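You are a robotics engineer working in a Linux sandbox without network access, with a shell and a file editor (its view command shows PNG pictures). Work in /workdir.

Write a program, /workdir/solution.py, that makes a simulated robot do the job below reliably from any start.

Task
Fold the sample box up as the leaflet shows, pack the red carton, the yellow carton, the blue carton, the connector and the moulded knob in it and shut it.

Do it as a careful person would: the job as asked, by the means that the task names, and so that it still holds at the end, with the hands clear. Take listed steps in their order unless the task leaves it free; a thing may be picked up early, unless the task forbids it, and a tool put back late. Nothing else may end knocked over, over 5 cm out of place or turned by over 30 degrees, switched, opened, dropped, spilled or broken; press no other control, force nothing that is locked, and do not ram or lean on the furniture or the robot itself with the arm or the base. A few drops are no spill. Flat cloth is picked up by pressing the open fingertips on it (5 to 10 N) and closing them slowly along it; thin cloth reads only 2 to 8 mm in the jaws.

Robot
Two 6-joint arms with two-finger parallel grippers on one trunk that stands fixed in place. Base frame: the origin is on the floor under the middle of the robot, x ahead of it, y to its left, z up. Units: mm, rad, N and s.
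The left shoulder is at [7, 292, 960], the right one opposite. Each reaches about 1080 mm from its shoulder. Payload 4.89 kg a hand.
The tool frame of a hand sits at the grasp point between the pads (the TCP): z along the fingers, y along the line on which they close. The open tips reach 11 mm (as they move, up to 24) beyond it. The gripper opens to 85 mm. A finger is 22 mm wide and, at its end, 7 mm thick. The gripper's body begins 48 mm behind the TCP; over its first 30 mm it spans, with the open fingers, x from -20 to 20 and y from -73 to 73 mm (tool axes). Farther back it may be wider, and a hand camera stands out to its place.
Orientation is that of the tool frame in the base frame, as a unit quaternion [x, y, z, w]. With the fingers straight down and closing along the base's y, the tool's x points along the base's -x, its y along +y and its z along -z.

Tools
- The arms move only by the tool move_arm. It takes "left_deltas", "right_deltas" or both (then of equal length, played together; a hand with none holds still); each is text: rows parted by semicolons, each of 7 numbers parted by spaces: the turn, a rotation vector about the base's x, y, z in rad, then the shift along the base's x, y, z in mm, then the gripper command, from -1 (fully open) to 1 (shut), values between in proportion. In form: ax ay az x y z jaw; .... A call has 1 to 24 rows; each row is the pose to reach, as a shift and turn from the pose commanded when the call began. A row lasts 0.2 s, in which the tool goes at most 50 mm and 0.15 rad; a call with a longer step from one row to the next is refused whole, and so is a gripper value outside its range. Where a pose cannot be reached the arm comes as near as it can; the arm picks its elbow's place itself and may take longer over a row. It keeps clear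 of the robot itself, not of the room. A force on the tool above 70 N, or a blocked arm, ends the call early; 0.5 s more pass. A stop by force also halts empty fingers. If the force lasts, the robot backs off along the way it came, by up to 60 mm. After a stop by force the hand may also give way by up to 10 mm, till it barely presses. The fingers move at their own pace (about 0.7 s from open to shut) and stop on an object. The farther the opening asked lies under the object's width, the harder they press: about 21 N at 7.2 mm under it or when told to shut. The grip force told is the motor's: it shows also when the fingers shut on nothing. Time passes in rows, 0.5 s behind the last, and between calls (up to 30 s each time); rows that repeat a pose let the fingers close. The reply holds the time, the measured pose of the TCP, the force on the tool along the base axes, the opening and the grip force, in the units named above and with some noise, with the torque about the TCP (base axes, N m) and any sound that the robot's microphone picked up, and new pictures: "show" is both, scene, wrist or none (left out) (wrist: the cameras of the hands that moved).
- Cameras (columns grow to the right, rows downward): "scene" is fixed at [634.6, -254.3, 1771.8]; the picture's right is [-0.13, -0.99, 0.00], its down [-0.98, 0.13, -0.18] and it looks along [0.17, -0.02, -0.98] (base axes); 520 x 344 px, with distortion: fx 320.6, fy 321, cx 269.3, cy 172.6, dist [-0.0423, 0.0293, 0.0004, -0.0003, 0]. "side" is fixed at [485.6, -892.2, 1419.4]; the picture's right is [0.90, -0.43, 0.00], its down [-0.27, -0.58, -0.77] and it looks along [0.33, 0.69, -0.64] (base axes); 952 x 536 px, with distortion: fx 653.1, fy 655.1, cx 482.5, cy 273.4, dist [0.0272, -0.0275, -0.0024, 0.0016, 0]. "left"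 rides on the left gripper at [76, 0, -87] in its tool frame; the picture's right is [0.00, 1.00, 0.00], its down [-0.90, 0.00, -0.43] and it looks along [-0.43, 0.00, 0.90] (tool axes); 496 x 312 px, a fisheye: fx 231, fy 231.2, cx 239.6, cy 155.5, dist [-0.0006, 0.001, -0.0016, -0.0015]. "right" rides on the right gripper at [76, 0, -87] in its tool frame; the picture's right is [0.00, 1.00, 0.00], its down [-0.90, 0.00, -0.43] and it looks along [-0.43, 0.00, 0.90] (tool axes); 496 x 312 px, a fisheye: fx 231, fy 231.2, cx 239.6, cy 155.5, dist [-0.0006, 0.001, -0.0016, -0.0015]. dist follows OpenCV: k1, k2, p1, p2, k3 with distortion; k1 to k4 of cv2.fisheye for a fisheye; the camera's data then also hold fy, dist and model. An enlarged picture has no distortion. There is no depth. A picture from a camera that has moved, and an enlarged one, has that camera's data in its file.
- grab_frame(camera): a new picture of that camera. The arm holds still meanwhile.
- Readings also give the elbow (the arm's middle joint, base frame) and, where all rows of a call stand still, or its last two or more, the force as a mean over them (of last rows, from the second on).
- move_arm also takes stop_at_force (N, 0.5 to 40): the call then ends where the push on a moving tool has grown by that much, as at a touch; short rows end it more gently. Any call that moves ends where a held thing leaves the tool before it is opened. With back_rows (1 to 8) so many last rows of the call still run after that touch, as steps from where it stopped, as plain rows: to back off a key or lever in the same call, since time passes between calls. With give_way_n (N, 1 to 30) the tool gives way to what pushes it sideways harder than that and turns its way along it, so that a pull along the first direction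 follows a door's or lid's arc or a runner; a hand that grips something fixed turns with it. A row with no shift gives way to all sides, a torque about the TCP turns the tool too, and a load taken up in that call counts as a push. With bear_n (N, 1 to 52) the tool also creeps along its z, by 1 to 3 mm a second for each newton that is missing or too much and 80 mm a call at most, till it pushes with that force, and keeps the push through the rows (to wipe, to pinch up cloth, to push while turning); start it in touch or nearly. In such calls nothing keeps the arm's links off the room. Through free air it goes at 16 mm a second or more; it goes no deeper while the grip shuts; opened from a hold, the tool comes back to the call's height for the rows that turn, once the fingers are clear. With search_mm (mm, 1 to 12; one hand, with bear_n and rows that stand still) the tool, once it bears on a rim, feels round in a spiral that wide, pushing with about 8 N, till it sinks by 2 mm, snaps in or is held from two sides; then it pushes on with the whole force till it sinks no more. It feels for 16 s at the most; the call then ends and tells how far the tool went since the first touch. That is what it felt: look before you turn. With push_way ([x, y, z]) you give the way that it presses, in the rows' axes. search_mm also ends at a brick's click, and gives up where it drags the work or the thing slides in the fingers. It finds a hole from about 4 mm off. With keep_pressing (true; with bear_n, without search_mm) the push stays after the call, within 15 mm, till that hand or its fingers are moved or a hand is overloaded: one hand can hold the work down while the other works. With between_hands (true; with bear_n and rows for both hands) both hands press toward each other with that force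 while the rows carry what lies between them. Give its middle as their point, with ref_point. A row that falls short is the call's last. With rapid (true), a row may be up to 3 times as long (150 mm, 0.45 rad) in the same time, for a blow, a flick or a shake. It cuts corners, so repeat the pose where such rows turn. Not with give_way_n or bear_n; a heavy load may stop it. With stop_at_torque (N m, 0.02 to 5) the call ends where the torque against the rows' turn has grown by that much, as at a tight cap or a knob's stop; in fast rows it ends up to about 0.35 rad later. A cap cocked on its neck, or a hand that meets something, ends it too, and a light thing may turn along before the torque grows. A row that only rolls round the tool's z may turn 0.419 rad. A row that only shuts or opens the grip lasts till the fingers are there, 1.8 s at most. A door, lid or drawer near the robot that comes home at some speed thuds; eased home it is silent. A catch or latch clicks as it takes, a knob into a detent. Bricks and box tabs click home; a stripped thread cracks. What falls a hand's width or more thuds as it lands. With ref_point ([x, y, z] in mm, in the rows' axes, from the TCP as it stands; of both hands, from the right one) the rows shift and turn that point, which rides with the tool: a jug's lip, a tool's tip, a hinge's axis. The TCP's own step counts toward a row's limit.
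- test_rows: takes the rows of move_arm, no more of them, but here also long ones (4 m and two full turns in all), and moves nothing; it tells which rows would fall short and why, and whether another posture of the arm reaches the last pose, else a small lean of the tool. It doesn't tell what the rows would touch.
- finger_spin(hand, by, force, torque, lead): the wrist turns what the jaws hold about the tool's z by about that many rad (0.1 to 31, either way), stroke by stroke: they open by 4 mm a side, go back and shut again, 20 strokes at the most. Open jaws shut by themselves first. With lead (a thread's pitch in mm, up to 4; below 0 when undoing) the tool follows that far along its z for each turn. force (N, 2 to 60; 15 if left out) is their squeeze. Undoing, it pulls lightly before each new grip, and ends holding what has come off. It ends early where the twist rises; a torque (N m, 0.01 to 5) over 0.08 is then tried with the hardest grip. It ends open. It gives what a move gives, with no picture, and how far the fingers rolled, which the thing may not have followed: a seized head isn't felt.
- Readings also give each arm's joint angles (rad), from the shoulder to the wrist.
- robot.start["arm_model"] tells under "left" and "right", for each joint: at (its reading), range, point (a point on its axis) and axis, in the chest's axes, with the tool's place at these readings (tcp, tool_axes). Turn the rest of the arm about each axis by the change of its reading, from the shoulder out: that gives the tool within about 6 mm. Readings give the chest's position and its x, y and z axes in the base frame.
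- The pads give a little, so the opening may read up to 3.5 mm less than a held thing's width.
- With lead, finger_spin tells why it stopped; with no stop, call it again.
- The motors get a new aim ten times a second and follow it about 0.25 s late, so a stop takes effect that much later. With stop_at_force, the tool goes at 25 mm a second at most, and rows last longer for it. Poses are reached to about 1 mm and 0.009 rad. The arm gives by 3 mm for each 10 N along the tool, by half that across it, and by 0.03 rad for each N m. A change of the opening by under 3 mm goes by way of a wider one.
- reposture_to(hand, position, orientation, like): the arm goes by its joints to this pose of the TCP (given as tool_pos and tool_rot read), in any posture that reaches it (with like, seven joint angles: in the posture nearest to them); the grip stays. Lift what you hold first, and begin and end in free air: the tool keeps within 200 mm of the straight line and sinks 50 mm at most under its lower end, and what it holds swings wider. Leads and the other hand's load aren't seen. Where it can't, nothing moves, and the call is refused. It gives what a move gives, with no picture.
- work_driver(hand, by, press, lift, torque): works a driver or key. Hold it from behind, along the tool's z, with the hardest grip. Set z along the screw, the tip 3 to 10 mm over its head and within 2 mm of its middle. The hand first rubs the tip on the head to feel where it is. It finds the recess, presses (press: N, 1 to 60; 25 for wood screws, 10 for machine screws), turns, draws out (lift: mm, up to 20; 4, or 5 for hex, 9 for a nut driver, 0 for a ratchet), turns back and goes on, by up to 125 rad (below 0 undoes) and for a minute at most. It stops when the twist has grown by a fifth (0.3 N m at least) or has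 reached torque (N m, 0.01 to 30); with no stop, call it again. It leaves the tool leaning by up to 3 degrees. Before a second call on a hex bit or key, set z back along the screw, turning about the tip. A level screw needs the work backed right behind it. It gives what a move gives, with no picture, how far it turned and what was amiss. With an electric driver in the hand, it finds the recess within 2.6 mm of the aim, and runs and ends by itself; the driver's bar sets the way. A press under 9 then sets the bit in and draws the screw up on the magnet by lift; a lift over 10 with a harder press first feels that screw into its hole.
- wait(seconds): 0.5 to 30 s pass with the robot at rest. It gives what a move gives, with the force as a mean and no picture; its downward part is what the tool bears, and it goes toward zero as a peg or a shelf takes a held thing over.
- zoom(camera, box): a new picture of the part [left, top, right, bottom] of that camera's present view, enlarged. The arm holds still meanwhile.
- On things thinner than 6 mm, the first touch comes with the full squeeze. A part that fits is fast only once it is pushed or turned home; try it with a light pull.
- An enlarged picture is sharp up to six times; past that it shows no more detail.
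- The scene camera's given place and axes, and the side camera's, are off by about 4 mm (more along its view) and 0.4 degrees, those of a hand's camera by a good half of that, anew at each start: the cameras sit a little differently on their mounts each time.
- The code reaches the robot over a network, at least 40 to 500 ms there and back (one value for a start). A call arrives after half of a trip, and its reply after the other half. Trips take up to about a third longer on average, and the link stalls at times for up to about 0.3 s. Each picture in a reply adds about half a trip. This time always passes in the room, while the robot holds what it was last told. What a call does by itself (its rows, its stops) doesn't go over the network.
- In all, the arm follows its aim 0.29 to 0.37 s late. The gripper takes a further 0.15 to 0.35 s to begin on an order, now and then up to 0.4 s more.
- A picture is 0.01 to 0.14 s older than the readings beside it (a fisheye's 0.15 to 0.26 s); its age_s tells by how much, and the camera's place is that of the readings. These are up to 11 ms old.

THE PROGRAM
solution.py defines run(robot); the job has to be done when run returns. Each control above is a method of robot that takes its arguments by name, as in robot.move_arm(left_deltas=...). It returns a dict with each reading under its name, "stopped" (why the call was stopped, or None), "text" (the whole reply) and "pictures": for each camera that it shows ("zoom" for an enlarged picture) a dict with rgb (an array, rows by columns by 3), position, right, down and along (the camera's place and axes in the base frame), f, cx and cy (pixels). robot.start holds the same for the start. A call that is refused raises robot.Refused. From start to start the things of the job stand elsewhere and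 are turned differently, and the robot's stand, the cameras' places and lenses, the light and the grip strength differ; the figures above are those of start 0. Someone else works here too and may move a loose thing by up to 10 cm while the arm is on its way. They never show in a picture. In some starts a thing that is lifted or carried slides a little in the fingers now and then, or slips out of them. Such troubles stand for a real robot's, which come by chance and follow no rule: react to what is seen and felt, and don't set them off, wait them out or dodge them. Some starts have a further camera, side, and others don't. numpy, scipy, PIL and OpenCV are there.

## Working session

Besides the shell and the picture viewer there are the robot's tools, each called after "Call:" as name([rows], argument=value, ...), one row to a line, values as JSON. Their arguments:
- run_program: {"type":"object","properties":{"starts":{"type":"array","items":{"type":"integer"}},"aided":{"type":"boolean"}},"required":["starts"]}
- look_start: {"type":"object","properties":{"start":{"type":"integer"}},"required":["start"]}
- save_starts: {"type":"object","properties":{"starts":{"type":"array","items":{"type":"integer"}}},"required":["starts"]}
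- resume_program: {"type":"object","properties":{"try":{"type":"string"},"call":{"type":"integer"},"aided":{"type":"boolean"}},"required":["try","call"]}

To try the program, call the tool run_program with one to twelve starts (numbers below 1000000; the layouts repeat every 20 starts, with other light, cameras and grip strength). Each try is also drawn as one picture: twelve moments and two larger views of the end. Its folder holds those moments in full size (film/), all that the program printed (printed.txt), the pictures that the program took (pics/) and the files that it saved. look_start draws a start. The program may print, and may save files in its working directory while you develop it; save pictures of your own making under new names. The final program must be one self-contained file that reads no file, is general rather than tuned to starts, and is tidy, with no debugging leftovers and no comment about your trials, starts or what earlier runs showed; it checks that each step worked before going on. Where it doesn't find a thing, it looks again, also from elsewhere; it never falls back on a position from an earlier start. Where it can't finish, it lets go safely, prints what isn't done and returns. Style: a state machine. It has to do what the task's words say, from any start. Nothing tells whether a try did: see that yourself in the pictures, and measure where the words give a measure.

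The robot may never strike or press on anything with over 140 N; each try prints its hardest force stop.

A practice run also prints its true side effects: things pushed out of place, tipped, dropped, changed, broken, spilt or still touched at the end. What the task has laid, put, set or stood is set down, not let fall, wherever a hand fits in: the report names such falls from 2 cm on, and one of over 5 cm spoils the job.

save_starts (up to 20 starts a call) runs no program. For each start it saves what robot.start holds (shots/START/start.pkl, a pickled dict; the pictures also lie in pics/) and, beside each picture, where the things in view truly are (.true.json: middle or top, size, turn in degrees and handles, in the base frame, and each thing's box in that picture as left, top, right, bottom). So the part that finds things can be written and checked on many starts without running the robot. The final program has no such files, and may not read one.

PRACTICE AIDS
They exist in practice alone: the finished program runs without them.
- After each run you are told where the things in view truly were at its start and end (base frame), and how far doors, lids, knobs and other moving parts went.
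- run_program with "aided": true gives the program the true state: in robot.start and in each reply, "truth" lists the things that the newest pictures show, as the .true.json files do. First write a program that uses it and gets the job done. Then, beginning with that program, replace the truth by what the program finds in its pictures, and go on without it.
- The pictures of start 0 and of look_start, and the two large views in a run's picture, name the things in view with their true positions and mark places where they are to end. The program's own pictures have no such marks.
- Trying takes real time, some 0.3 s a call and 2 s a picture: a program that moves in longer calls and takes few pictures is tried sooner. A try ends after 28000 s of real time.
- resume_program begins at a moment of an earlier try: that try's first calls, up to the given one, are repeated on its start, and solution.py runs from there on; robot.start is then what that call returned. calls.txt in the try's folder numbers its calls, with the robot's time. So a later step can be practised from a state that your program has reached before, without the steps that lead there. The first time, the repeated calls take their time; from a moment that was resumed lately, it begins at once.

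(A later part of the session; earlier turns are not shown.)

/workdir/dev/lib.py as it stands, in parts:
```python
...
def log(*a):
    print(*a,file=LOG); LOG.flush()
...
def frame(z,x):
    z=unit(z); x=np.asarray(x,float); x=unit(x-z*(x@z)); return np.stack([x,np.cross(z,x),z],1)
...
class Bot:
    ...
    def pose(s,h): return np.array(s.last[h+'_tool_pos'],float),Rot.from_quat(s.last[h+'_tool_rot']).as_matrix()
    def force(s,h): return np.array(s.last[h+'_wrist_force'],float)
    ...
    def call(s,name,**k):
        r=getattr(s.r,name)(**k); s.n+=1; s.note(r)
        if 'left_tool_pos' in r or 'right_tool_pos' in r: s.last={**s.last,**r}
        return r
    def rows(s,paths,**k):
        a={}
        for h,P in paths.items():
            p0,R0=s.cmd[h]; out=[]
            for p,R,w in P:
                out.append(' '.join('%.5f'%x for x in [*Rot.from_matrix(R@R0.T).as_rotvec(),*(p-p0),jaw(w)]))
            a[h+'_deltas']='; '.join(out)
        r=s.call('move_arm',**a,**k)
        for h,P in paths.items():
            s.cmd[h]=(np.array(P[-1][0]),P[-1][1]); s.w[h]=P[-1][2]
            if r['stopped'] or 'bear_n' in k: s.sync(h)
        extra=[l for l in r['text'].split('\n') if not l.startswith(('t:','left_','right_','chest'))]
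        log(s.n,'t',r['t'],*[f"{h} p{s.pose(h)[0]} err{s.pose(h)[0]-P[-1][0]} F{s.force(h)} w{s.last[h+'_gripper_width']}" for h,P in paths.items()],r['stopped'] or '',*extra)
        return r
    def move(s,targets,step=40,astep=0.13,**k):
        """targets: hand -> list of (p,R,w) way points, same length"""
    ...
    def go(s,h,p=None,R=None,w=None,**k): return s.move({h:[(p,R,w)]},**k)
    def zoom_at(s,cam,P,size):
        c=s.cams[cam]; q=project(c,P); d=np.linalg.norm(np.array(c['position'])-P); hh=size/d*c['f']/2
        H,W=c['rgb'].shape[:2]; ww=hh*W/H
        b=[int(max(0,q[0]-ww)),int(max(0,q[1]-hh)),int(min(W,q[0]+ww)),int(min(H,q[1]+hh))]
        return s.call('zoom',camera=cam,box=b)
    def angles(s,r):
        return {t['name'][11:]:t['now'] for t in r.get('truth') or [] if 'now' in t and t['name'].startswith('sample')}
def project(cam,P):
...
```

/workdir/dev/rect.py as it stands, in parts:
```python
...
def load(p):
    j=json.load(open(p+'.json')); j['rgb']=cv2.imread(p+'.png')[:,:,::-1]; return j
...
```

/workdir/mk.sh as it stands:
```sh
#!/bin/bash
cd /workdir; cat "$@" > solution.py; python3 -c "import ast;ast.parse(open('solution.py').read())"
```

Call:
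run_program(starts=[0])

```text
start 0: the program ran to its end; ended at 26 s after 14 calls; force stops 0; side effects: none; picture: runs/003_start0/film.png
truly, at the start (base frame, mm): sample box middle [735.0, -280.0, 741.0], turned -48.0 degrees; red carton middle [841.0, -471.0, 748.0], turned -70.0 degrees; sample box inside top [736.0, -279.0, 743.0], turned -48.0 degrees; yellow carton middle [671.0, -488.0, 748.0], turned -176.0 degrees; blue carton middle [935.0, -546.0, 748.0], turned 10.0 degrees; connector middle [775.0, 39.0, 748.0], turned 12.0 degrees; moulded knob middle [749.0, -26.0, 748.0], turned -133.0 degrees; sample box inner wall middle [637.0, -369.0, 741.0], turned to 0.0 degrees (shut 90.0, open 0.0); sample box wall top middle [654.0, -353.0, 741.0], turned to -0.0 degrees (shut 90.0, open 0.0); sample box front wall middle [672.0, -337.0, 741.0], turned to -0.0 degrees (shut 90.0, open 0.0); sample box left front ear middle [599.0, -259.0, 741.0], turned to -0.0 degrees (shut 90.0, open 0.0); sample box right front ear middle [743.0, -418.0, 741.0], turned to -0.0 degrees (shut 90.0, open 0.0); sample box left side middle [663.0, -201.0, 741.0], turned to 0.0 degrees (shut 90.0, open 0.0); sample box right side middle [807.0, -360.0, 741.0], turned to 0.0 degrees (shut 90.0, open 0.0); sample box left back ear middle [726.0, -145.0, 741.0], turned to 0.0 degrees (shut 90.0, open 0.0); sample box left lid wing middle [794.0, -96.0, 741.0], turned to 0.0 degrees (shut 90.0, open 0.0)
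truly, at the end (base frame, mm): sample box middle [735.0, -280.0, 741.0], turned -48.0 degrees; red carton middle [841.0, -471.0, 748.0], turned -70.0 degrees; sample box inside top [736.0, -279.0, 743.0], turned -48.0 degrees; yellow carton middle [671.0, -488.0, 748.0], turned -176.0 degrees; blue carton middle [935.0, -546.0, 748.0], turned 10.0 degrees; connector middle [775.0, 39.0, 748.0], turned 12.0 degrees; moulded knob middle [749.0, -26.0, 748.0], turned -133.0 degrees; sample box right front ear middle [743.0, -418.0, 741.0], turned to -0.0 degrees (shut 90.0, open 0.0); sample box inner wall middle [637.0, -369.0, 741.0], turned to 0.0 degrees (shut 90.0, open 0.0); sample box wall top middle [654.0, -353.0, 741.0], turned to -0.0 degrees (shut 90.0, open 0.0); sample box front wall middle [672.0, -337.0, 741.0], turned to -0.0 degrees (shut 90.0, open 0.0); sample box right side middle [807.0, -360.0, 741.0], turned to 0.0 degrees (shut 90.0, open 0.0); sample box left back ear middle [726.0, -145.0, 741.0], turned to 0.0 degrees (shut 90.0, open 0.0); sample box left front ear middle [599.0, -259.0, 741.0], turned to -0.0 degrees (shut 90.0, open 0.0); sample box left lid wing middle [794.0, -96.0, 741.0], turned to 0.0 degrees (shut 90.0, open 0.0); sample box left side middle [663.0, -201.0, 741.0], turned to 0.0 degrees (shut 90.0, open 0.0)
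truly, parts that move: sample box inner wall turns from 90 (shut) to 0 (open) degrees: 0 at the start, 0 to 0 on the way, 0 at the end; sample box wall top turns from 90 (shut) to 0 (open) degrees: -0 at the start, -0 to -0 on the way, -0 at the end; sample box front wall turns from 90 (shut) to 0 (open) degrees: -0 at the start, -0 to -0 on the way, -0 at the end; sample box left front ear turns from 90 (shut) to 0 (open) degrees: -0 at the start, -0 to -0 on the way, -0 at the end; sample box right front ear turns from 90 (shut) to 0 (open) degrees: -0 at the start, -0 to -0 on the way, -0 at the end; sample box left side turns from 90 (shut) to 0 (open) degrees: 0 at the start, 0 to 0 on the way, 0 at the end; sample box right side turns from 90 (shut) to 0 (open) degrees: 0 at the start, 0 to 0 on the way, 0 at the end; sample box left back ear turns from 90 (shut) to 0 (open) degrees: 0 at the start, 0 to 0 on the way, 0 at the end
```

```bash
cd /workdir; ls runs/003_start0; cat > dev/grip_view.py <<'E'
import pickle,glob,numpy as np,cv2,sys
sys.path.insert(0,'dev'); from rect import project
ims=[]
for f in sorted(glob.glob('runs/003_start0/g_*.pkl'),key=lambda f:int(f.split('_')[-1][:-4])):
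    cam,(p,R),w=pickle.load(open(f,'rb')); print(f,w,p)
    ax=R[:,1] if abs(R[:,1]@cam['right'])>0.5 else R[:,0]
    s=2.6;a=np.arange(-90,110,1/s);z=np.arange(-150,40,1/s);A,Z=np.meshgrid(a,z)
    q=project(cam,p+A[...,None]*ax+Z[...,None]*R[:,2]).astype(np.float32)
    im=cv2.remap(cam['rgb'],q[...,0],q[...,1],cv2.INTER_CUBIC); im=(255*(im/255.)**0.5).astype(np.uint8)
    for t in range(-80,110,20):
        x=int((t+90)*s);im[::4,x]=(255,0,0);cv2.putText(im,str(t),(x,12),0,0.4,(255,255,0))
    for t in range(-140,40,20):
        y=int((t+150)*s);im[y,::4]=(255,0,0);cv2.putText(im,str(t),(0,y),0,0.4,(255,255,0))
    ims.append(im)
cv2.imwrite('pics/grip.png',np.vstack([np.hstack(ims[:3]),np.hstack(ims[3:])])[:,:,::-1])
E
python3 dev/grip_view.py
```

```text
calls.txt
film
film.png
g_10.pkl
g_12.pkl
g_14.pkl
g_3.pkl
g_5.pkl
g_7.pkl
log.txt
pics
printed.txt
solution.py
runs/003_start0/g_3.pkl 85.0 [ 646.5 -554.  1056.4]
runs/003_start0/g_5.pkl 40.0 [ 646.5 -554.  1056.4]
runs/003_start0/g_7.pkl 0.2 [ 646.5 -554.  1056.4]
runs/003_start0/g_10.pkl 85.2 [ 646.8 -554.1 1056.6]
runs/003_start0/g_12.pkl 40.0 [ 646.8 -554.1 1056.6]
runs/003_start0/g_14.pkl 0.0 [ 646.8 -554.1 1056.6]
```

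View /workdir/pics/grip.png

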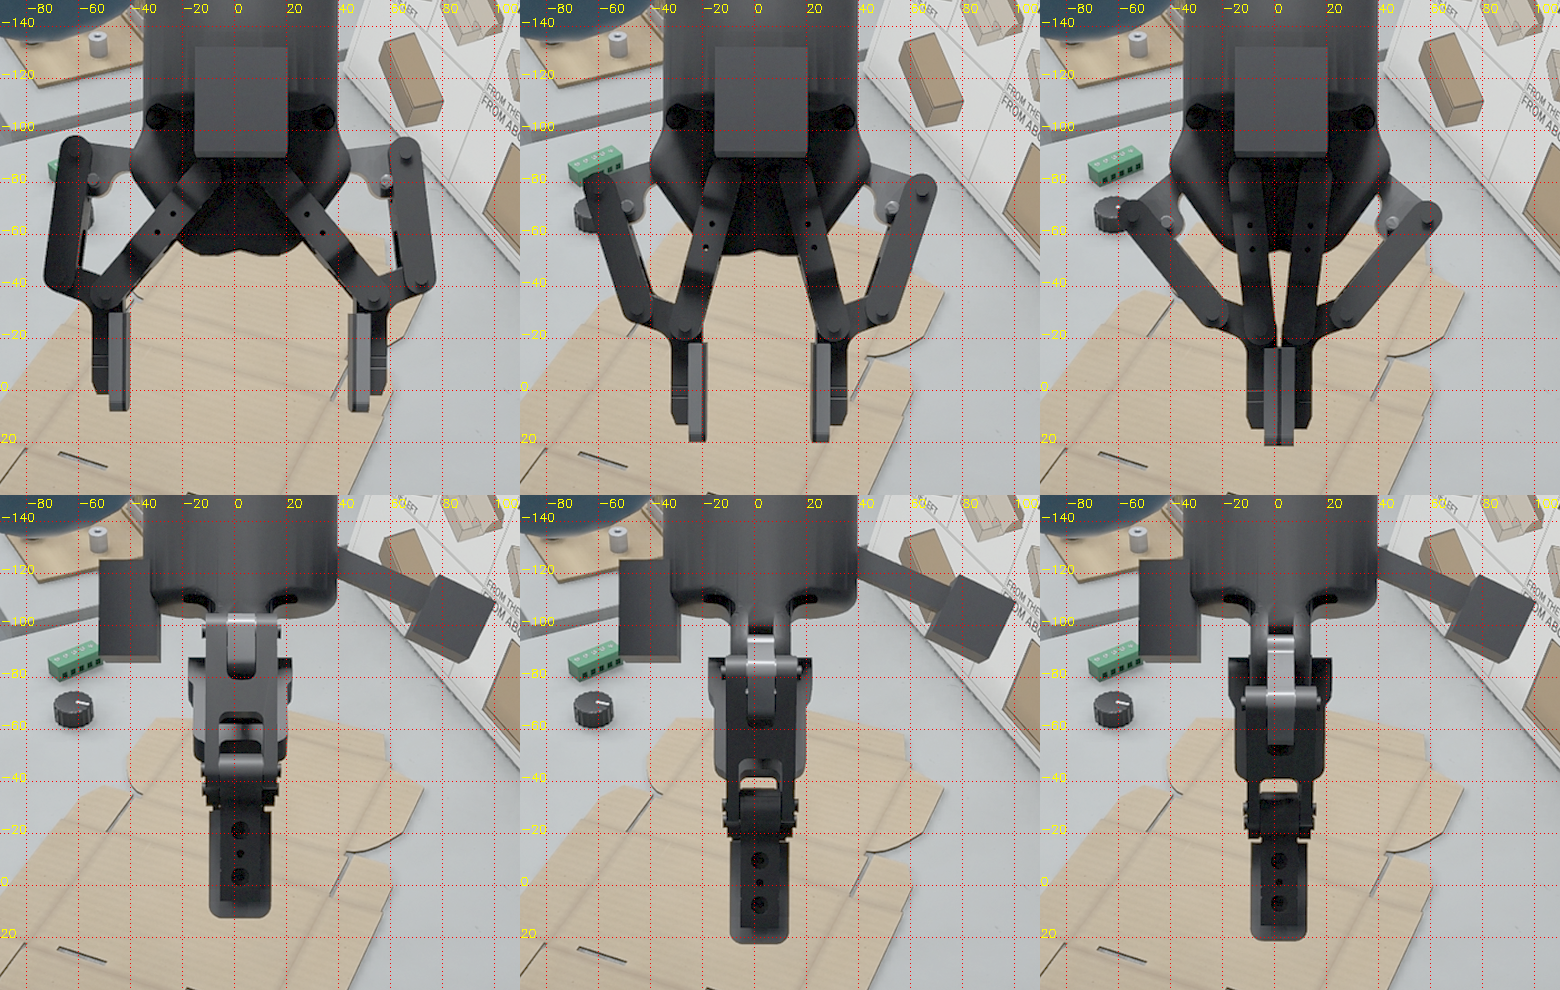

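```bash
cd /workdir
cat >> dev/lib.py <<'E'
UP=np.array([0,0,1.])
def tipz(w):
    return float(np.interp(w,[0,10,20,40,60,75,85],[24,24,23.7,22,18.5,14.5,11]))
class Box:
    def __init__(s,c,yaw):
        a=np.radians(yaw); s.R=np.array([[np.cos(a),-np.sin(a),0],[np.sin(a),np.cos(a),0],[0,0,1]]); s.c=np.array([c[0],c[1],740.])
    def P(s,u,v,z): return s.c+s.R@np.array([u,v,z],float)
    def D(s,u,v,z): return s.R@np.array([u,v,z],float)
    def inv(s,p): return s.R.T@(np.asarray(p)-s.c)
def true_box(b):
    t=b.truth['sample box']; return Box(t['centre'],t['yaw'])
E
cat > dev/e2.py <<'E'
def run(robot):
    b=Bot(robot); b.cams=robot.start['pictures']
    B=true_box(b)
    t=np.radians(35)
    RL=frame(B.D(np.sin(t),0,-np.cos(t)),B.D(0,-1,0))
    RR=frame(-UP,B.D(1,0,0))
    pl=B.P(-45,0,3)-RL[:,2]*24
    b.move({'left':[(pl+UP*120,RL,0),(pl+UP*14,RL,0)],'right':[(B.P(146,0,150),RR,0),(B.P(146,0,34),RR,0)]})
    b.go('left',pl-UP*5,stop_at_force=8)
    b.go('right',B.P(146,0,15),stop_at_force=3)
    z0=b.pose('right')[0][2]; log('table touch',z0-740,b.force('right'))
    b.go('right',B.P(146,0,25))
    b.go('left',b.cmd['left'][0]-UP*3)
    b.go('right',B.P(134,0,25),stop_at_force=3,step=2)
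    u0=B.inv(b.pose('right')[0])[0]; log('edge',u0,b.force('right'))
    def arc(th,pre=0.5):
        th=np.radians(th); return B.P(u0-pre+41.5*(np.cos(th)-1)+1.5*np.sin(th),0,25+41.5*np.sin(th))
    def show(tag,pic=False):
        r=b.zoom_at('side',B.P(60,0,20),260) if pic else b.call('wait',seconds=0.5)
        log(tag,r['t'],b.angles(r),b.force('right'),b.truth['sample box']['centre'],b.truth['sample box']['yaw'])
    b.move({'right':[(arc(a),None,None) for a in (0,3,6,9,12,15,18,21,24,27,30)]})
    show('30',True)
    zt=22
    def at(th):
        th=np.radians(th)
        u=86.5+41.5*np.cos(th)+1.5*np.sin(th) if th<np.pi/2 else 86.5+(zt-1.5)/np.tan(th)+1.5/np.sin(th)
        return B.P(u+11,0,24+zt)
    for th in (45,70,90,110,130):
        b.go('right',at(th),step=8); show(f'held {th}',th in(90,130))
        b.go('right',at(30),step=8); show('free')
    show('free',True)
    b.call('wait',seconds=10); show('10s')
    b.call('wait',seconds=30); show('40s')
    b.go('right',at(130),step=8); b.call('wait',seconds=20); show('held 20s')
    b.go('right',at(30),step=8); show('free')
    b.call('wait',seconds=30); show('30s',True)
E
./mk.sh dev/lib.py dev/e2.py
```

```text
(no output)
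```

Call:
run_program(starts=[8], aided=true)

```text
start 8: the program crashed; ended at 14 s after 8 calls; force stops 0; side effects: sb box is still touched; picture: runs/004_start8/film.png
truly, at the start (base frame, mm): sample box middle [744.0, -184.0, 741.0], turned -94.0 degrees; red carton middle [942.0, -517.0, 748.0], turned -93.0 degrees; sample box inside top [745.0, -184.0, 743.0], turned -94.0 degrees; yellow carton middle [650.0, -349.0, 748.0], turned -66.0 degrees; blue carton middle [853.0, -366.0, 748.0], turned -17.0 degrees; connector middle [943.0, -33.0, 748.0], turned 4.0 degrees; moulded knob middle [761.0, 34.0, 748.0], turned 83.0 degrees; sample box left front ear middle [665.0, -71.0, 741.0], turned to -0.0 degrees (shut 90.0, open 0.0); sample box right front ear middle [650.0, -285.0, 741.0], turned to -0.0 degrees (shut 90.0, open 0.0); sample box left side middle [752.0, -77.0, 741.0], turned to 0.0 degrees (shut 90.0, open 0.0); sample box inner wall middle [612.0, -175.0, 741.0], turned to 0.0 degrees (shut 90.0, open 0.0); sample box wall top middle [635.0, -176.0, 741.0], turned to -0.0 degrees (shut 90.0, open 0.0); sample box right side middle [736.0, -291.0, 741.0], turned to 0.0 degrees (shut 90.0, open 0.0); sample box front wall middle [659.0, -178.0, 741.0], turned to -0.0 degrees (shut 90.0, open 0.0); sample box right back ear middle [820.0, -297.0, 741.0], turned to 0.0 degrees (shut 90.0, open 0.0); sample box left back ear middle [835.0, -84.0, 741.0], turned to 0.0 degrees (shut 90.0, open 0.0)
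truly, at the end (base frame, mm): sample box middle [744.0, -184.0, 741.0], turned -94.0 degrees; red carton middle [942.0, -517.0, 748.0], turned -93.0 degrees; sample box inside top [746.0, -184.0, 743.0], turned -94.0 degrees; yellow carton middle [650.0, -349.0, 748.0], turned -66.0 degrees; blue carton middle [853.0, -366.0, 748.0], turned -17.0 degrees; connector middle [943.0, -33.0, 748.0], turned 4.0 degrees; moulded knob middle [761.0, 34.0, 748.0], turned 83.0 degrees; sample box right side middle [736.0, -291.0, 742.0], turned to 1.1 degrees (shut 90.0, open 0.0); sample box left side middle [752.0, -77.0, 742.0], turned to 0.1 degrees (shut 90.0, open 0.0); sample box right back ear middle [820.0, -297.0, 742.0], turned to 0.0 degrees (shut 90.0, open 0.0); sample box right front ear middle [650.0, -284.0, 742.0], turned to -0.0 degrees (shut 90.0, open 0.0); sample box left back ear middle [836.0, -84.0, 742.0], turned to 0.0 degrees (shut 90.0, open 0.0); sample box left front ear middle [666.0, -71.0, 742.0], turned to 0.0 degrees (shut 90.0, open 0.0); sample box front wall middle [660.0, -178.0, 742.0], turned to 0.0 degrees (shut 90.0, open 0.0); sample box back wall middle [829.0, -190.0, 741.0], turned to 0.0 degrees (shut 90.0, open 0.0); sample box wall top middle [636.0, -176.0, 742.0], turned to -0.0 degrees (shut 90.0, open 0.0)
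truly, parts that move: sample box left front ear turns from 90 (shut) to 0 (open) degrees: -0 at the start, -0 to -0 on the way, 0 at the end; sample box right front ear turns from 90 (shut) to 0 (open) degrees: -0 at the start, -0 to -0 on the way, -0 at the end; sample box left side turns from 90 (shut) to 0 (open) degrees: 0 at the start, 0 to 0.1 on the way, 0.1 at the end; sample box inner wall turns from 90 (shut) to 0 (open) degrees: 0 at the start, 0 to 0 on the way, 0 at the end; sample box wall top turns from 90 (shut) to 0 (open) degrees: -0 at the start, -0 to -0 on the way, -0 at the end; sample box right side turns from 90 (shut) to 0 (open) degrees: 0 at the start, 0 to 1.1 on the way, 1.1 at the end; sample box front wall turns from 90 (shut) to 0 (open) degrees: -0 at the start, -0 to -0 on the way, 0 at the end; sample box right back ear turns from 90 (shut) to 0 (open) degrees: 0 at the start, 0 to 0 on the way, 0 at the end
Traceback (most recent call last):
  File "solution.py", line 113, in run
    show('30',True)
    ~~~~^^^^^^^^^^^
  File "solution.py", line 111, in show
    log(tag,r['t'],b.angles(r),b.force('right'),b.truth['sample box']['centre'],b.truth['sample box']['yaw'])
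            ~^^^^^
KeyError: 't'
```

```bash
cd /workdir; cat runs/004_start8/log.txt; ls runs/004_start8/pics
```

```text
1 t 3.8 left p[ 747.3 -125.9  776. ] err[-0.8 -0.5 -0.7] F[-0.3  0.5  0.7] w0.2 right p[ 733.9 -330.7  772.4] err[ 0.1 -1.1 -1.6] F[ 0.9  0.2 -0.3] w0.2  left joints allow a turn about the tool's z of: [3.316, -2.618] right joints allow a turn about the tool's z of: [4.538, -1.396]
2 t 5.5 left p[ 747.1 -126.3  764.7] err[-1.  -0.9  7. ] F[-0.7 -0.3  2.3] w0.2 stopped in row 1 (left hand): the force on the tool changed by as much as was asked; the commanded pose now lies on the row's line, as far along as the tool got left joints allow a turn about the tool's z of: [3.316, -2.618] stopped in row 1 (left hand): the force on the tool changed by as much as was asked; the commanded pose now lies on the row's line, as far along as the tool got
3 t 7.0 right p[ 733.9 -330.9  763.9] err[ 0.1 -1.3  8.9] F[-0.1  0.2  1.5] w0.2 stopped in row 1 (right hand): the force on the tool changed by as much as was asked; the commanded pose now lies on the row's line, as far along as the tool got right joints allow a turn about the tool's z of: [4.538, -1.396] stopped in row 1 (right hand): the force on the tool changed by as much as was asked; the commanded pose now lies on the row's line, as far along as the tool got
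table touch 23.899999999999977 [-0.1  0.2  1.5]
4 t 8.1 right p[ 733.4 -329.8  764.8] err[-0.4 -0.2 -0.2] F[0.1 0.4 0.4] w0.2  right joints allow a turn about the tool's z of: [4.538, -1.396]
5 t 9.1 left p[ 747.4 -126.4  764.3] err[ 0.3 -0.1  2.6] F[-0.3  0.8  5.5] w0.2  left joints allow a turn about the tool's z of: [3.316, -2.618]
6 t 11.0 right p[ 733.5 -322.1  765. ] err[-1.2 -4.4  0. ] F[ 0.3 -0.2 -0.7] w0.2 stopped in row 6 (right hand): the force on the tool changed by as much as was asked; the commanded pose now lies on the row's line, as far along as the tool got right joints allow a turn about the tool's z of: [4.538, -1.396] stopped in row 6 (right hand): the force on the tool changed by as much as was asked; the commanded pose now lies on the row's line, as far along as the tool got
edge 138.49603831519505 [ 0.3 -0.2 -0.7]
7 t 14.0 right p[ 735.4 -317.2  785. ] err[ 0.7 -0.3 -0.8] F[-0.7  0.1 -0.1] w0.2  right joints allow a turn about the tool's z of: [4.538, -1.396]
000_left.json
000_left.png
000_right.json
000_right.png
000_scene.json
000_scene.png
000_side.json
000_side.png
010_zoom.json
010_zoom.png
```

View /workdir/runs/004_start8/pics/001_zoom.png

```text
The path /workdir/runs/004_start8/pics/001_zoom.png does not exist. Please provide a valid path.
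```

```bash
cd /workdir; python3 - <<'E'
import re
s=open('dev/lib.py').read()
s=s.replace("""if not l.startswith(('t:','left_','right_','chest'))]""","""if not l.startswith(('t:','left_','right_','chest','left joints','right joints','stopped in'))]""")
s=s.replace("r['stopped'] or '',*extra)","(r['stopped'] or '')[:70],*extra)")
open('dev/lib.py','w').write(s)
s=open('dev/e2.py').read()
s=s.replace("log(tag,r['t']","log(tag,b.last['t']")
s=s.replace("b.cmd['left'][0]-UP*3","b.cmd['left'][0]-UP*7")
s=s.replace("""    b.move({'right':[(arc(a),None,None) for a in (0,3,6,9,12,15,18,21,24,27,30)]})
""","""    for a in (0,3,6,9,12,15,21,30):
        b.move({'right':[(arc(a,1.5),None,None)]*3}); show(a)
""")
open('dev/e2.py','w').write(s)
E
./mk.sh dev/lib.py dev/e2.py
```

```text
(no output)
```

Call:
run_program(starts=[8], aided=true)

```text
start 8: the program ran to its end; ended at 161 s after 55 calls; force stops 0; side effects: sb box is still touched; picture: runs/005_start8/film.png
truly, at the start (base frame, mm): sample box middle [744.0, -184.0, 741.0], turned -94.0 degrees; red carton middle [942.0, -517.0, 748.0], turned -93.0 degrees; sample box inside top [745.0, -184.0, 743.0], turned -94.0 degrees; yellow carton middle [650.0, -349.0, 748.0], turned -66.0 degrees; blue carton middle [853.0, -366.0, 748.0], turned -17.0 degrees; connector middle [943.0, -33.0, 748.0], turned 4.0 degrees; moulded knob middle [761.0, 34.0, 748.0], turned 83.0 degrees; sample box left front ear middle [665.0, -71.0, 741.0], turned to -0.0 degrees (shut 90.0, open 0.0); sample box right front ear middle [650.0, -285.0, 741.0], turned to -0.0 degrees (shut 90.0, open 0.0); sample box left side middle [752.0, -77.0, 741.0], turned to 0.0 degrees (shut 90.0, open 0.0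); sample box inner wall middle [612.0, -175.0, 741.0], turned to 0.0 degrees (shut 90.0, open 0.0); sample box wall top middle [635.0, -176.0, 741.0], turned to -0.0 degrees (shut 90.0, open 0.0); sample box right side middle [736.0, -291.0, 741.0], turned to 0.0 degrees (shut 90.0, open 0.0); sample box front wall middle [659.0, -178.0, 741.0], turned to -0.0 degrees (shut 90.0, open 0.0); sample box right back ear middle [820.0, -297.0, 741.0], turned to 0.0 degrees (shut 90.0, open 0.0); sample box left back ear middle [835.0, -84.0, 741.0], turned to 0.0 degrees (shut 90.0, open 0.0)
truly, at the end (base frame, mm): sample box middle [744.0, -183.0, 741.0], turned -94.0 degrees; red carton middle [942.0, -517.0, 748.0], turned -93.0 degrees; sample box inside top [746.0, -184.0, 743.0], turned -94.0 degrees; yellow carton middle [650.0, -349.0, 748.0], turned -66.0 degrees; blue carton middle [853.0, -366.0, 748.0], turned -17.0 degrees; connector middle [943.0, -33.0, 748.0], turned 4.0 degrees; moulded knob middle [761.0, 34.0, 748.0], turned 83.0 degrees; sample box right side middle [737.0, -290.0, 742.0], turned to 1.2 degrees (shut 90.0, open 0.0); sample box left side middle [752.0, -76.0, 742.0], turned to 0.1 degrees (shut 90.0, open 0.0); sample box right back ear middle [821.0, -296.0, 742.0], turned to 0.0 degrees (shut 90.0, open 0.0); sample box left back ear middle [835.0, -82.0, 742.0], turned to 0.0 degrees (shut 90.0, open 0.0); sample box right front ear middle [651.0, -284.0, 742.0], turned to -0.0 degrees (shut 90.0, open 0.0); sample box left front ear middle [665.0, -71.0, 742.0], turned to -0.0 degrees (shut 90.0, open 0.0); sample box front wall middle [660.0, -178.0, 741.0], turned to 0.0 degrees (shut 90.0, open 0.0); sample box back wall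 middle [829.0, -189.0, 741.0], turned to 0.0 degrees (shut 90.0, open 0.0); sample box wall top middle [636.0, -176.0, 742.0], turned to -0.0 degrees (shut 90.0, open 0.0)
truly, parts that move: sample box left front ear turns from 90 (shut) to 0 (open) degrees: -0 at the start, -0 to -0 on the way, -0 at the end; sample box right front ear turns from 90 (shut) to 0 (open) degrees: -0 at the start, -0 to -0 on the way, -0 at the end; sample box left side turns from 90 (shut) to 0 (open) degrees: 0 at the start, 0 to 0.1 on the way, 0.1 at the end; sample box inner wall turns from 90 (shut) to 0 (open) degrees: 0 at the start, 0 to 0 on the way, 0 at the end; sample box wall top turns from 90 (shut) to 0 (open) degrees: -0 at the start, -0 to -0 on the way, -0 at the end; sample box right side turns from 90 (shut) to 0 (open) degrees: 0 at the start, 0 to 1.9 on the way, 1.2 at the end; sample box front wall turns from 90 (shut) to 0 (open) degrees: -0 at the start, -0 to -0 on the way, 0 at the end; sample box right back ear turns from 90 (shut) to 0 (open) degrees: 0 at the start, 0 to 0 on the way, 0 at the end
```

```bash
cd /workdir; d=$(ls -d runs/*|tail -1); sed -e "s/{.*'right side': \([-0-9.]*\).*}/side \1/" $d/log.txt | tail -n +5; ls $d/pics
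```

```text
4 t 8.0 right p[ 733.5 -330.1  764.8] err[-0.3 -0.5 -0.2] F[-0.1 -0.5  0.1] w0.2 
5 t 9.1 left p[ 747.3 -125.9  763.9] err[0.1 0.3 6.3] F[-2.2  1.4 10.5] w0.2 
6 t 11.0 right p[ 733.2 -322.   764.9] err[-1.5 -4.3 -0.1] F[ 0.2 -0.6 -0.5] w0.2 stopped in row 6 (right hand): the force on the tool changed by as muc
edge 138.41720885229228 [ 0.2 -0.6 -0.5]
7 t 12.4 right p[ 735.3 -321.9  765.3] err[ 0.9 -1.3  0.3] F[-0.6 -1.9 -0.5] w0.2 
0 13.6 side 0.1 [-0.6 -2.5 -0.3] [744.0, -184.0, 741.0] -94.0
9 t 15.0 right p[ 735.5 -320.9  767.3] err[ 1.1 -0.3  0.1] F[-1.1 -0.8 -0.6] w0.2 
3 16.2 side 1.8 [-0.1 -0.7 -0.1] [745.0, -183.0, 741.0] -94.0
11 t 17.6 right p[ 735.5 -321.   769.3] err[ 1.  -0.5 -0. ] F[ 0.3  0.2 -0.1] w0.2 
6 18.8 side 1.4 [ 0.7  0.2 -0.2] [744.0, -183.0, 741.0] -94.0
13 t 20.2 right p[ 735.6 -321.   771.5] err[ 1.1 -0.7  0. ] F[ 0.  -0.3  0.1] w0.2 
9 21.4 side 1.4 [-0.4  0.5 -0.2] [744.0, -183.0, 741.0] -94.0
15 t 22.8 right p[ 735.4 -321.1  773.4] err[ 0.9 -1.1 -0.2] F[-0.2  0.5 -0.3] w0.2 
12 24.0 side 1.4 [-0.9 -0.1  0.1] [744.0, -183.0, 741.0] -94.0
17 t 25.4 right p[ 735.4 -319.8  776.2] err[ 0.9 -0.2  0.5] F[ 0.   0.6 -0.5] w0.2 
15 26.6 side 1.4 [-0.4 -0.3 -0.4] [744.0, -183.0, 741.0] -94.0
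19 t 28.0 right p[ 735.  -318.7  779.9] err[ 0.4 -0.3  0. ] F[ 0.  -0.2 -0.1] w0.2 
21 29.2 side 1.4 [ 0.4  0.  -0.1] [744.0, -183.0, 741.0] -94.0
21 t 30.6 right p[ 736.1 -316.3  786.1] err[ 1.3 -0.5  0.4] F[-0.9 -0.1 -0.2] w0.2 
30 31.8 side 1.4 [ 0.1  0.8 -0.4] [744.0, -183.0, 741.0] -94.0
30 31.8 side 1.4 [ 0.1  0.8 -0.4] [744.0, -183.0, 741.0] -94.0
24 t 33.1 right p[ 736.  -311.6  785.9] err[ 0.9 -0.  -0.1] F[0.4 0.2 0. ] w0.2 
held 45 34.2 side 1.4 [-0.7  0.2 -0.2] [744.0, -183.0, 741.0] -94.0
26 t 35.3 right p[ 735.1 -317.8  785. ] err[ 0.5  0.1 -1. ] F[ 0.3 -0.1 -0.1] w0.2 
free 36.5 side 1.4 [ 0.4 -0.3 -0.8] [744.0, -183.0, 741.0] -94.0
28 t 37.9 right p[ 736.9 -297.6  786.4] err[ 0.8 -0.8  0.4] F[0.8 0.  0.6] w0.2 
held 70 39.0 side 1.4 [-0.2 -0.1  0.4] [744.0, -183.0, 741.0] -94.0
30 t 40.5 right p[ 734.3 -318.7  786.5] err[-0.3 -0.8  0.5] F[ 0.2  0.4 -0.5] w0.2 
free 41.6 side 1.4 [ 0.7  0.4 -0.7] [744.0, -183.0, 741.0] -94.0
32 t 43.5 right p[ 736.9 -283.   785.9] err[-0.2 -0.2 -0.1] F[ 0.6 -1.1  0.7] w0.2 
held 90 43.5 side 1.4 [ 0.6 -1.1  0.7] [744.0, -183.0, 741.0] -94.0
34 t 45.6 right p[ 735.7 -318.9  786.1] err[ 1.1 -1.   0.1] F[ 0.3  0.1 -0.2] w0.2 
free 46.7 side 1.4 [-0.2  0.3  0.7] [744.0, -183.0, 741.0] -94.0
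36 t 48.8 right p[ 738.6 -275.2  785.4] err[ 1.   0.2 -0.6] F[-0.2 -0.1  0.3] w0.2 
held 110 49.9 side 1.4 [-0.4 -0.1  0.2] [744.0, -183.0, 741.0] -94.0
38 t 51.9 right p[ 734.6 -318.3  786.1] err[-0.  -0.4  0.1] F[-0.4 -0.6  0.4] w0.2 
free 53.1 side 1.4 [0.5 0.  0.2] [744.0, -183.0, 741.0] -94.0
40 t 55.4 right p[ 739.3 -266.2  786.7] err[ 1.  -0.1  0.7] F[-0.2 -0.2  0.2] w0.2 
held 130 55.4 side 1.4 [-0.2 -0.2  0.2] [744.0, -183.0, 741.0] -94.0
42 t 57.9 right p[ 735.5 -317.9  786.3] err[ 0.9 -0.   0.3] F[ 0.3 -0.1  0.5] w0.2 
free 59.0 side 1.4 [ 0.2 -0.6  0.7] [744.0, -183.0, 741.0] -94.0
free 59.0 side 1.4 [ 0.2 -0.6  0.7] [744.0, -183.0, 741.0] -94.0
10s 71.1 side 1.3 [-0.4  0.8  0. ] [744.0, -183.0, 741.0] -94.0
40s 103.0 side 1.3 [-0.2  0.2  0.1] [744.0, -183.0, 741.0] -94.0
49 t 105.2 right p[ 739.4 -266.5  786.5] err[ 1.1 -0.4  0.5] F[-0.2  0.5 -0.3] w0.2 
held 20s 127.0 side 1.3 [-0.3  0.  -1.2] [744.0, -183.0, 741.0] -94.0
52 t 129.3 right p[ 735.  -318.4  786.9] err[ 0.4 -0.5  0.9] F[-0.7  0.1 -0.2] w0.2 
free 130.4 side 1.3 [-0.6 -0.6  0.4] [744.0, -183.0, 741.0] -94.0
30s 161.1 side 1.2 [-0.2  0.4 -0.4] [744.0, -183.0, 741.0] -94.0
000_left.json
000_left.png
000_right.json
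000_right.png
000_scene.json
000_scene.png
000_side.json
000_side.png
029_zoom.json
029_zoom.png
041_zoom.json
041_zoom.png
051_zoom.json
051_zoom.png
054_zoom.json
054_zoom.png
069_zoom.json
069_zoom.png
```

```bash
cd /workdir; cat > dev/e3.py <<'E'
def run(robot):
    b=Bot(robot); b.cams=robot.start['pictures']
    B=true_box(b)
    t=np.radians(35)
    RL=frame(B.D(np.sin(t),0,-np.cos(t)),B.D(0,-1,0))
    RR=frame(-UP,B.D(1,0,0))
    pl=B.P(-55,0,3)-RL[:,2]*24
    b.move({'left':[(pl+UP*120,RL,0),(pl+UP*14,RL,0)],'right':[(B.P(146,0,150),RR,0),(B.P(146,0,100),RR,0)]})
    b.go('left',pl-UP*5,stop_at_force=8)
    b.go('left',b.cmd['left'][0]-UP*12)
    def show(tag,pic=False):
        r=b.zoom_at('side',B.P(60,0,20),260) if pic else b.call('wait',seconds=0.5)
        a=b.angles(r).get('right side')
        log('##',tag,b.last['t'],a,'FR',B.R.T@b.force('right'),'FL',B.R.T@b.force('left'),B.inv(b.truth['sample box']['centre']))
        return a
    s6=np.radians(5)
    variants=[('narrow',RR,0,np.array([-11,0,24.])),
      ('back',frame(-UP,B.D(0,-1,0)),0,None),
      ('pad',frame(B.D(-np.sin(s6),0,-np.cos(s6)),B.D(0,-1,0)),85,None)]
    for name,R,w,off in variants:
        sg=np.sign(R[:,1]@B.D(1,0,0))
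        if name=='back': off=np.array([0,-7*sg,24.])
        if name=='pad': off=np.array([0,42.5*sg,11.])
        T=lambda u,z: B.P(u,0,z)-R@off
        b.go('right',b.cmd['right'][0]+UP*40); b.go('right',T(136,40),R,w); b.go('right',T(136,8))
        b.go('right',T(136,-6),stop_at_force=3)
        z0=B.inv(b.pose('right')[0]+R@off)[2]; log('touch z',z0)
        b.go('right',T(125,z0+0.3),stop_at_force=4,step=2)
        u0=B.inv(b.pose('right')[0]+R@off)[0]; log('edge',u0)
        for dz,du in ((0,3),(2,3),(4,3.5),(7,4)):
            b.move({'right':[(T(u0-du,z0+0.3+dz),None,None)]*2}); a=show((name,dz))
        if name!='pad':
            b.go('right',T(u0+8,z0+8)); show('off')
            b.go('right',T(u0+8,z0+30)); b.go('right',T(u0-22,z0+30)); b.go('right',T(u0-22,z0+2.5),step=5); b.go('right',T(u0-22,z0+30)); show('flattened')
    show('pad',True)
    b.go('right',T(u0-9,z0+18),step=3); show('up')
    b.go('right',T(u0+8,z0+18)); show('off',True)
    b.go('right',T(u0+8,z0+70)); b.go('right',B.P(160,0,90),RR,0); b.go('right',B.P(150,0,24+5))
    def at(th):
        zt=5 if th<60 else 18
        th=np.radians(th)
        u=86.5+41.5*np.cos(th)+1.5*np.sin(th) if th<np.pi/2 else 86.5+(zt-1.5)/np.tan(th)+1.5/np.sin(th)
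        return B.P(u+11,0,24+zt)
    for th in (45,70,90,110,130):
        b.go('right',at(50),step=8) if th>50 else 0
        b.go('right',at(th),step=8); show(f'held {th}',th in(90,130))
        b.go('right',at(50),step=8) if th>50 else 0
        b.go('right',at(15),step=8); show('free')
    show('free',True)
    b.call('wait',seconds=10); show('10s')
    b.call('wait',seconds=30); show('40s')
    b.go('right',at(50),step=8);b.go('right',at(130),step=8); b.call('wait',seconds=20); show('held 20s')
    b.go('right',at(15),step=8); show('free')
    b.call('wait',seconds=30); show('30s',True)
E
./mk.sh dev/lib.py dev/e3.py
```

```text
(no output)
```

Call:
run_program(starts=[8], aided=true)

```text
start 8: the program ran to its end; ended at 229 s after 105 calls; force stops 0; side effects: sb box is still touched; picture: runs/006_start8/film.png
truly, at the start (base frame, mm): sample box middle [744.0, -184.0, 741.0], turned -94.0 degrees; red carton middle [942.0, -517.0, 748.0], turned -93.0 degrees; sample box inside top [745.0, -184.0, 743.0], turned -94.0 degrees; yellow carton middle [650.0, -349.0, 748.0], turned -66.0 degrees; blue carton middle [853.0, -366.0, 748.0], turned -17.0 degrees; connector middle [943.0, -33.0, 748.0], turned 4.0 degrees; moulded knob middle [761.0, 34.0, 748.0], turned 83.0 degrees; sample box left front ear middle [665.0, -71.0, 741.0], turned to -0.0 degrees (shut 90.0, open 0.0); sample box right front ear middle [650.0, -285.0, 741.0], turned to -0.0 degrees (shut 90.0, open 0.0); sample box left side middle [752.0, -77.0, 741.0], turned to 0.0 degrees (shut 90.0, open 0.0); sample box inner wall middle [612.0, -175.0, 741.0], turned to 0.0 degrees (shut 90.0, open 0.0); sample box wall top middle [635.0, -176.0, 741.0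], turned to -0.0 degrees (shut 90.0, open 0.0); sample box right side middle [736.0, -291.0, 741.0], turned to 0.0 degrees (shut 90.0, open 0.0); sample box front wall middle [659.0, -178.0, 741.0], turned to -0.0 degrees (shut 90.0, open 0.0); sample box right back ear middle [820.0, -297.0, 741.0], turned to 0.0 degrees (shut 90.0, open 0.0); sample box left back ear middle [835.0, -84.0, 741.0], turned to 0.0 degrees (shut 90.0, open 0.0)
truly, at the end (base frame, mm): sample box middle [747.0, -170.0, 741.0], turned -96.0 degrees; red carton middle [942.0, -517.0, 748.0], turned -93.0 degrees; sample box inside top [749.0, -170.0, 743.0], turned -96.0 degrees; yellow carton middle [650.0, -349.0, 748.0], turned -66.0 degrees; blue carton middle [853.0, -366.0, 748.0], turned -17.0 degrees; connector middle [943.0, -33.0, 748.0], turned 4.0 degrees; moulded knob middle [761.0, 34.0, 748.0], turned 83.0 degrees; sample box right side middle [736.0, -276.0, 741.0], turned to -0.0 degrees (shut 90.0, open 0.0); sample box left side middle [757.0, -63.0, 742.0], turned to 0.1 degrees (shut 90.0, open 0.0); sample box right back ear middle [820.0, -284.0, 742.0], turned to 0.0 degrees (shut 90.0, open 0.0); sample box front wall middle [662.0, -161.0, 741.0], turned to -0.0 degrees (shut 90.0, open 0.0); sample box left front ear middle [671.0, -55.0, 742.0], turned to -0.0 degrees (shut 90.0, open 0.0); sample box right front ear middle [650.0, -268.0, 742.0], turned to 0.0 degrees (shut 90.0, open 0.0); sample box left back ear middle [841.0, -71.0, 742.0], turned to 0.0 degrees (shut 90.0, open 0.0); sample box back wall middle [831.0, -178.0, 741.0], turned to 0.0 degrees (shut 90.0, open 0.0); sample box wall top middle [639.0, -159.0, 741.0], turned to -0.0 degrees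 (shut 90.0, open 0.0)
truly, parts that move: sample box left front ear turns from 90 (shut) to 0 (open) degrees: -0 at the start, -0 to -0 on the way, -0 at the end; sample box right front ear turns from 90 (shut) to 0 (open) degrees: -0 at the start, -0 to -0 on the way, 0 at the end; sample box left side turns from 90 (shut) to 0 (open) degrees: 0 at the start, 0 to 0.1 on the way, 0.1 at the end; sample box inner wall turns from 90 (shut) to 0 (open) degrees: 0 at the start, 0 to 0 on the way, -0 at the end; sample box wall top turns from 90 (shut) to 0 (open) degrees: -0 at the start, -0 to -0 on the way, -0 at the end; sample box right side turns from 90 (shut) to 0 (open) degrees: 0 at the start, 0 to 0 on the way, -0 at the end; sample box front wall turns from 90 (shut) to 0 (open) degrees: -0 at the start, -0 to -0 on the way, -0 at the end; sample box right back ear turns from 90 (shut) to 0 (open) degrees: 0 at the start, 0 to 0.1 on the way, 0 at the end
```

```bash
cd /workdir; d=$(ls -d runs/*|tail -1); grep -E '^(##|touch|edge)' $d/log.txt; ls $d/pics | grep zoom.png
```

```text
touch z -0.20000000000004547
edge 126.9923779844749
## ('narrow', 0) 17.8 -0.0 FR [ 0.1 -0.6 -0.7] FL [-1.3  0.4  0.2] [-3.  -0.2  2. ]
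## ('narrow', 2) 20.2 -0.0 FR [-0.2 -0.2  0.4] FL [0.5 0.3 0.5] [-3.  -0.2  2. ]
## ('narrow', 4) 22.6 -0.0 FR [ 0.2 -0.2 -0.2] FL [0.7 0.  0. ] [-3.  -0.2  2. ]
## ('narrow', 7) 25.0 -0.0 FR [ 0.   0.8 -0.1] FL [0.2 0.5 0.4] [-3.  -0.2  1. ]
## off 27.2 -0.0 FR [-0.6 -0.4 -0.2] FL [0.6 0.6 0.5] [-3.  -0.2  1. ]
## flattened 33.6 -0.0 FR [-0.2 -0.5  0.3] FL [-0.4 -0.3  0.5] [-3.  -0.2  1. ]
touch z -0.10000000000002274
edge 124.68470018393059
## ('back', 0) 45.1 -0.0 FR [ 0.9  0.6 -0.1] FL [-1.2  0.3  0.5] [-4.1  0.7  1. ]
## ('back', 2) 47.5 -0.0 FR [-0.   0.3 -1. ] FL [0.1 0.6 0.1] [-4.1  0.7  2. ]
## ('back', 4) 49.9 -0.0 FR [-0.2  0.7  0.4] FL [-0.2 -0.   0.2] [-4.1  0.7  2. ]
## ('back', 7) 52.3 -0.0 FR [-0.3  0.3 -0.2] FL [-0.2 -0.   0.6] [-4.1  0.7  2. ]
## off 54.5 -0.0 FR [0.4 0.7 0.3] FL [0.4 0.  0.9] [-4.1  0.7  2. ]
## flattened 60.9 -0.0 FR [ 0.9 -0.9 -0.1] FL [ 0.3  0.4 -0.2] [-4.1  0.7  2. ]
touch z -0.26226074578471525
edge 127.25446121153455
## ('pad', 0) 70.9 -0.0 FR [ 1.2 -0.2  2.3] FL [-0.5 -0.7 -0.4] [-4.1  0.7  1. ]
## ('pad', 2) 73.6 -0.0 FR [ 0.  -0.7  0.7] FL [-0.6 -0.3  0. ] [-4.1  0.7  1. ]
## ('pad', 4) 76.0 -0.0 FR [ 0.7 -0.4  0.5] FL [ 1.   0.1 -1.4] [-4.1  0.7  1. ]
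## ('pad', 7) 78.4 -0.0 FR [-0.4  0.1  0.3] FL [-0.6 -1.  -0.6] [-4.1  0.7  1. ]
## pad 78.4 -0.0 FR [-0.4  0.1  0.3] FL [-0.6 -1.  -0.6] [-4.1  0.7  1. ]
## up 81.5 -0.0 FR [-0.4 -0.2 -0.4] FL [-0.4 -0.9  0. ] [-4.1  0.7  1. ]
## off 82.6 -0.0 FR [ 0.5  0.6 -0.4] FL [-0.1  0.6  0.4] [-4.1  0.7  1. ]
## held 45 91.3 -0.0 FR [-0.   0.2  0. ] FL [-1.  -0.3  0.1] [-10.1   1.3   2. ]
## free 93.8 -0.0 FR [-0.3  0.6  0.1] FL [-0.   0.1 -0.4] [-10.1   1.3   2. ]
## held 70 97.7 0.0 FR [-0.2  0.3 -0.6] FL [ 0.2  0.2 -0.1] [-11.1   1.2   1. ]
## free 101.5 -0.0 FR [0.2 0.6 0. ] FL [ 0.5 -0.1  0.2] [-11.1   1.2   2. ]
## held 90 104.4 0.0 FR [0.3 0.  0.1] FL [0.1 0.  0.3] [-15.2   1.9   1. ]
## free 108.7 0.0 FR [0.3 0.1 0.4] FL [0.3 0.  0.1] [-15.2   1.9   1. ]
## held 110 113.0 0.0 FR [-0.4 -0.3  0.2] FL [ 0.1  0.7 -0.1] [-15.2   1.9   1. ]
## free 117.2 0.0 FR [-0.3 -0.2  0.6] FL [-1.   0.2 -0.4] [-15.2   1.9   1. ]
## held 130 120.5 0.0 FR [-1.1  0.1 -1. ] FL [ 0.7 -0.3 -0.6] [-15.2   1.9   1. ]
## free 125.2 -0.0 FR [-1.   0.4  0.2] FL [ 0.3 -0.2  0.3] [-14.2   2.    2. ]
## free 125.2 -0.0 FR [-1.   0.4  0.2] FL [ 0.3 -0.2  0.3] [-14.2   2.    2. ]
## 10s 137.3 -0.0 FR [0.5 0.7 0.5] FL [-0.5  0.2  0.3] [-14.2   2.    2. ]
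## 40s 169.1 -0.0 FR [-0.   0.3  0.9] FL [-0.2 -0.  -0.2] [-14.2   2.    2. ]
## held 20s 194.2 -0.0 FR [-0.4  0.5 -0.2] FL [-0.   0.2  0.1] [-14.2   2.    1. ]
## free 197.6 -0.0 FR [0.1 0.1 0. ] FL [-0.   0.5  0.2] [-14.2   2.    1. ]
## 30s 228.3 -0.0 FR [-0.4 -0.  -1.2] FL [-0.3  0.2  0.5] [-14.2   2.    1. ]
070_zoom.png
075_zoom.png
095_zoom.png
109_zoom.png
114_zoom.png
130_zoom.png
```

```bash
cd /workdir; d=$(ls -d runs/*|tail -1); head -8 $d/log.txt | cut -c1-330
```

```text
1 t 3.8 left p[ 747.9 -115.5  776.7] err[-0.9 -0.1  0. ] F[-0.4  0.5  0.9] w0.2 right p[ 733.8 -330.1  838.5] err[-0.  -0.5 -1.5] F[ 0.8  0.2 -0.2] w0.2 
2 t 5.5 left p[ 748.  -115.9  764.7] err[-0.8 -0.5  7. ] F[-0.7 -0.3  2.2] w0.2 stopped in row 1 (left hand): the force on the tool changed by as much
3 t 6.6 left p[ 748.  -115.6  763.5] err[ 0.   0.3 10.8] F[-5.8  1.7 22. ] w0.2 
4 t 8.5 right p[ 732.2 -331.   878.3] err[-1.6 -1.4 -1.7] F[ 0.6 -0.6  0. ] w0.2 
5 t 9.8 right p[ 733.1 -330.6  804.1] err[-0.6  0.   0.1] F[-0.3  0.7  0. ] w0.2 
6 t 10.8 right p[ 733.6 -330.8  770.2] err[-0.1 -0.2 -1.8] F[0.3 0.2 0.9] w0.2 
7 t 12.2 right p[ 733.9 -331.4  763.8] err[ 0.2 -0.8  5.8] F[ 0.1 -0.7  1.8] w0.2 stopped in row 1 (right hand): the force on the tool changed by as muc
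touch z -0.20000000000004547
```

```bash
cd /workdir; python3 - <<'E'
s=open('dev/e3.py').read()
s=s.replace("b.go('left',b.cmd['left'][0]-UP*12)","b.move({'left':[(None,None,None)]*8},bear_n=20,keep_pressing=True,push_way=[0,0,-1])")
open('dev/e3.py','w').write(s)
E
./mk.sh dev/lib.py dev/e3.py
```

```text
(no output)
```

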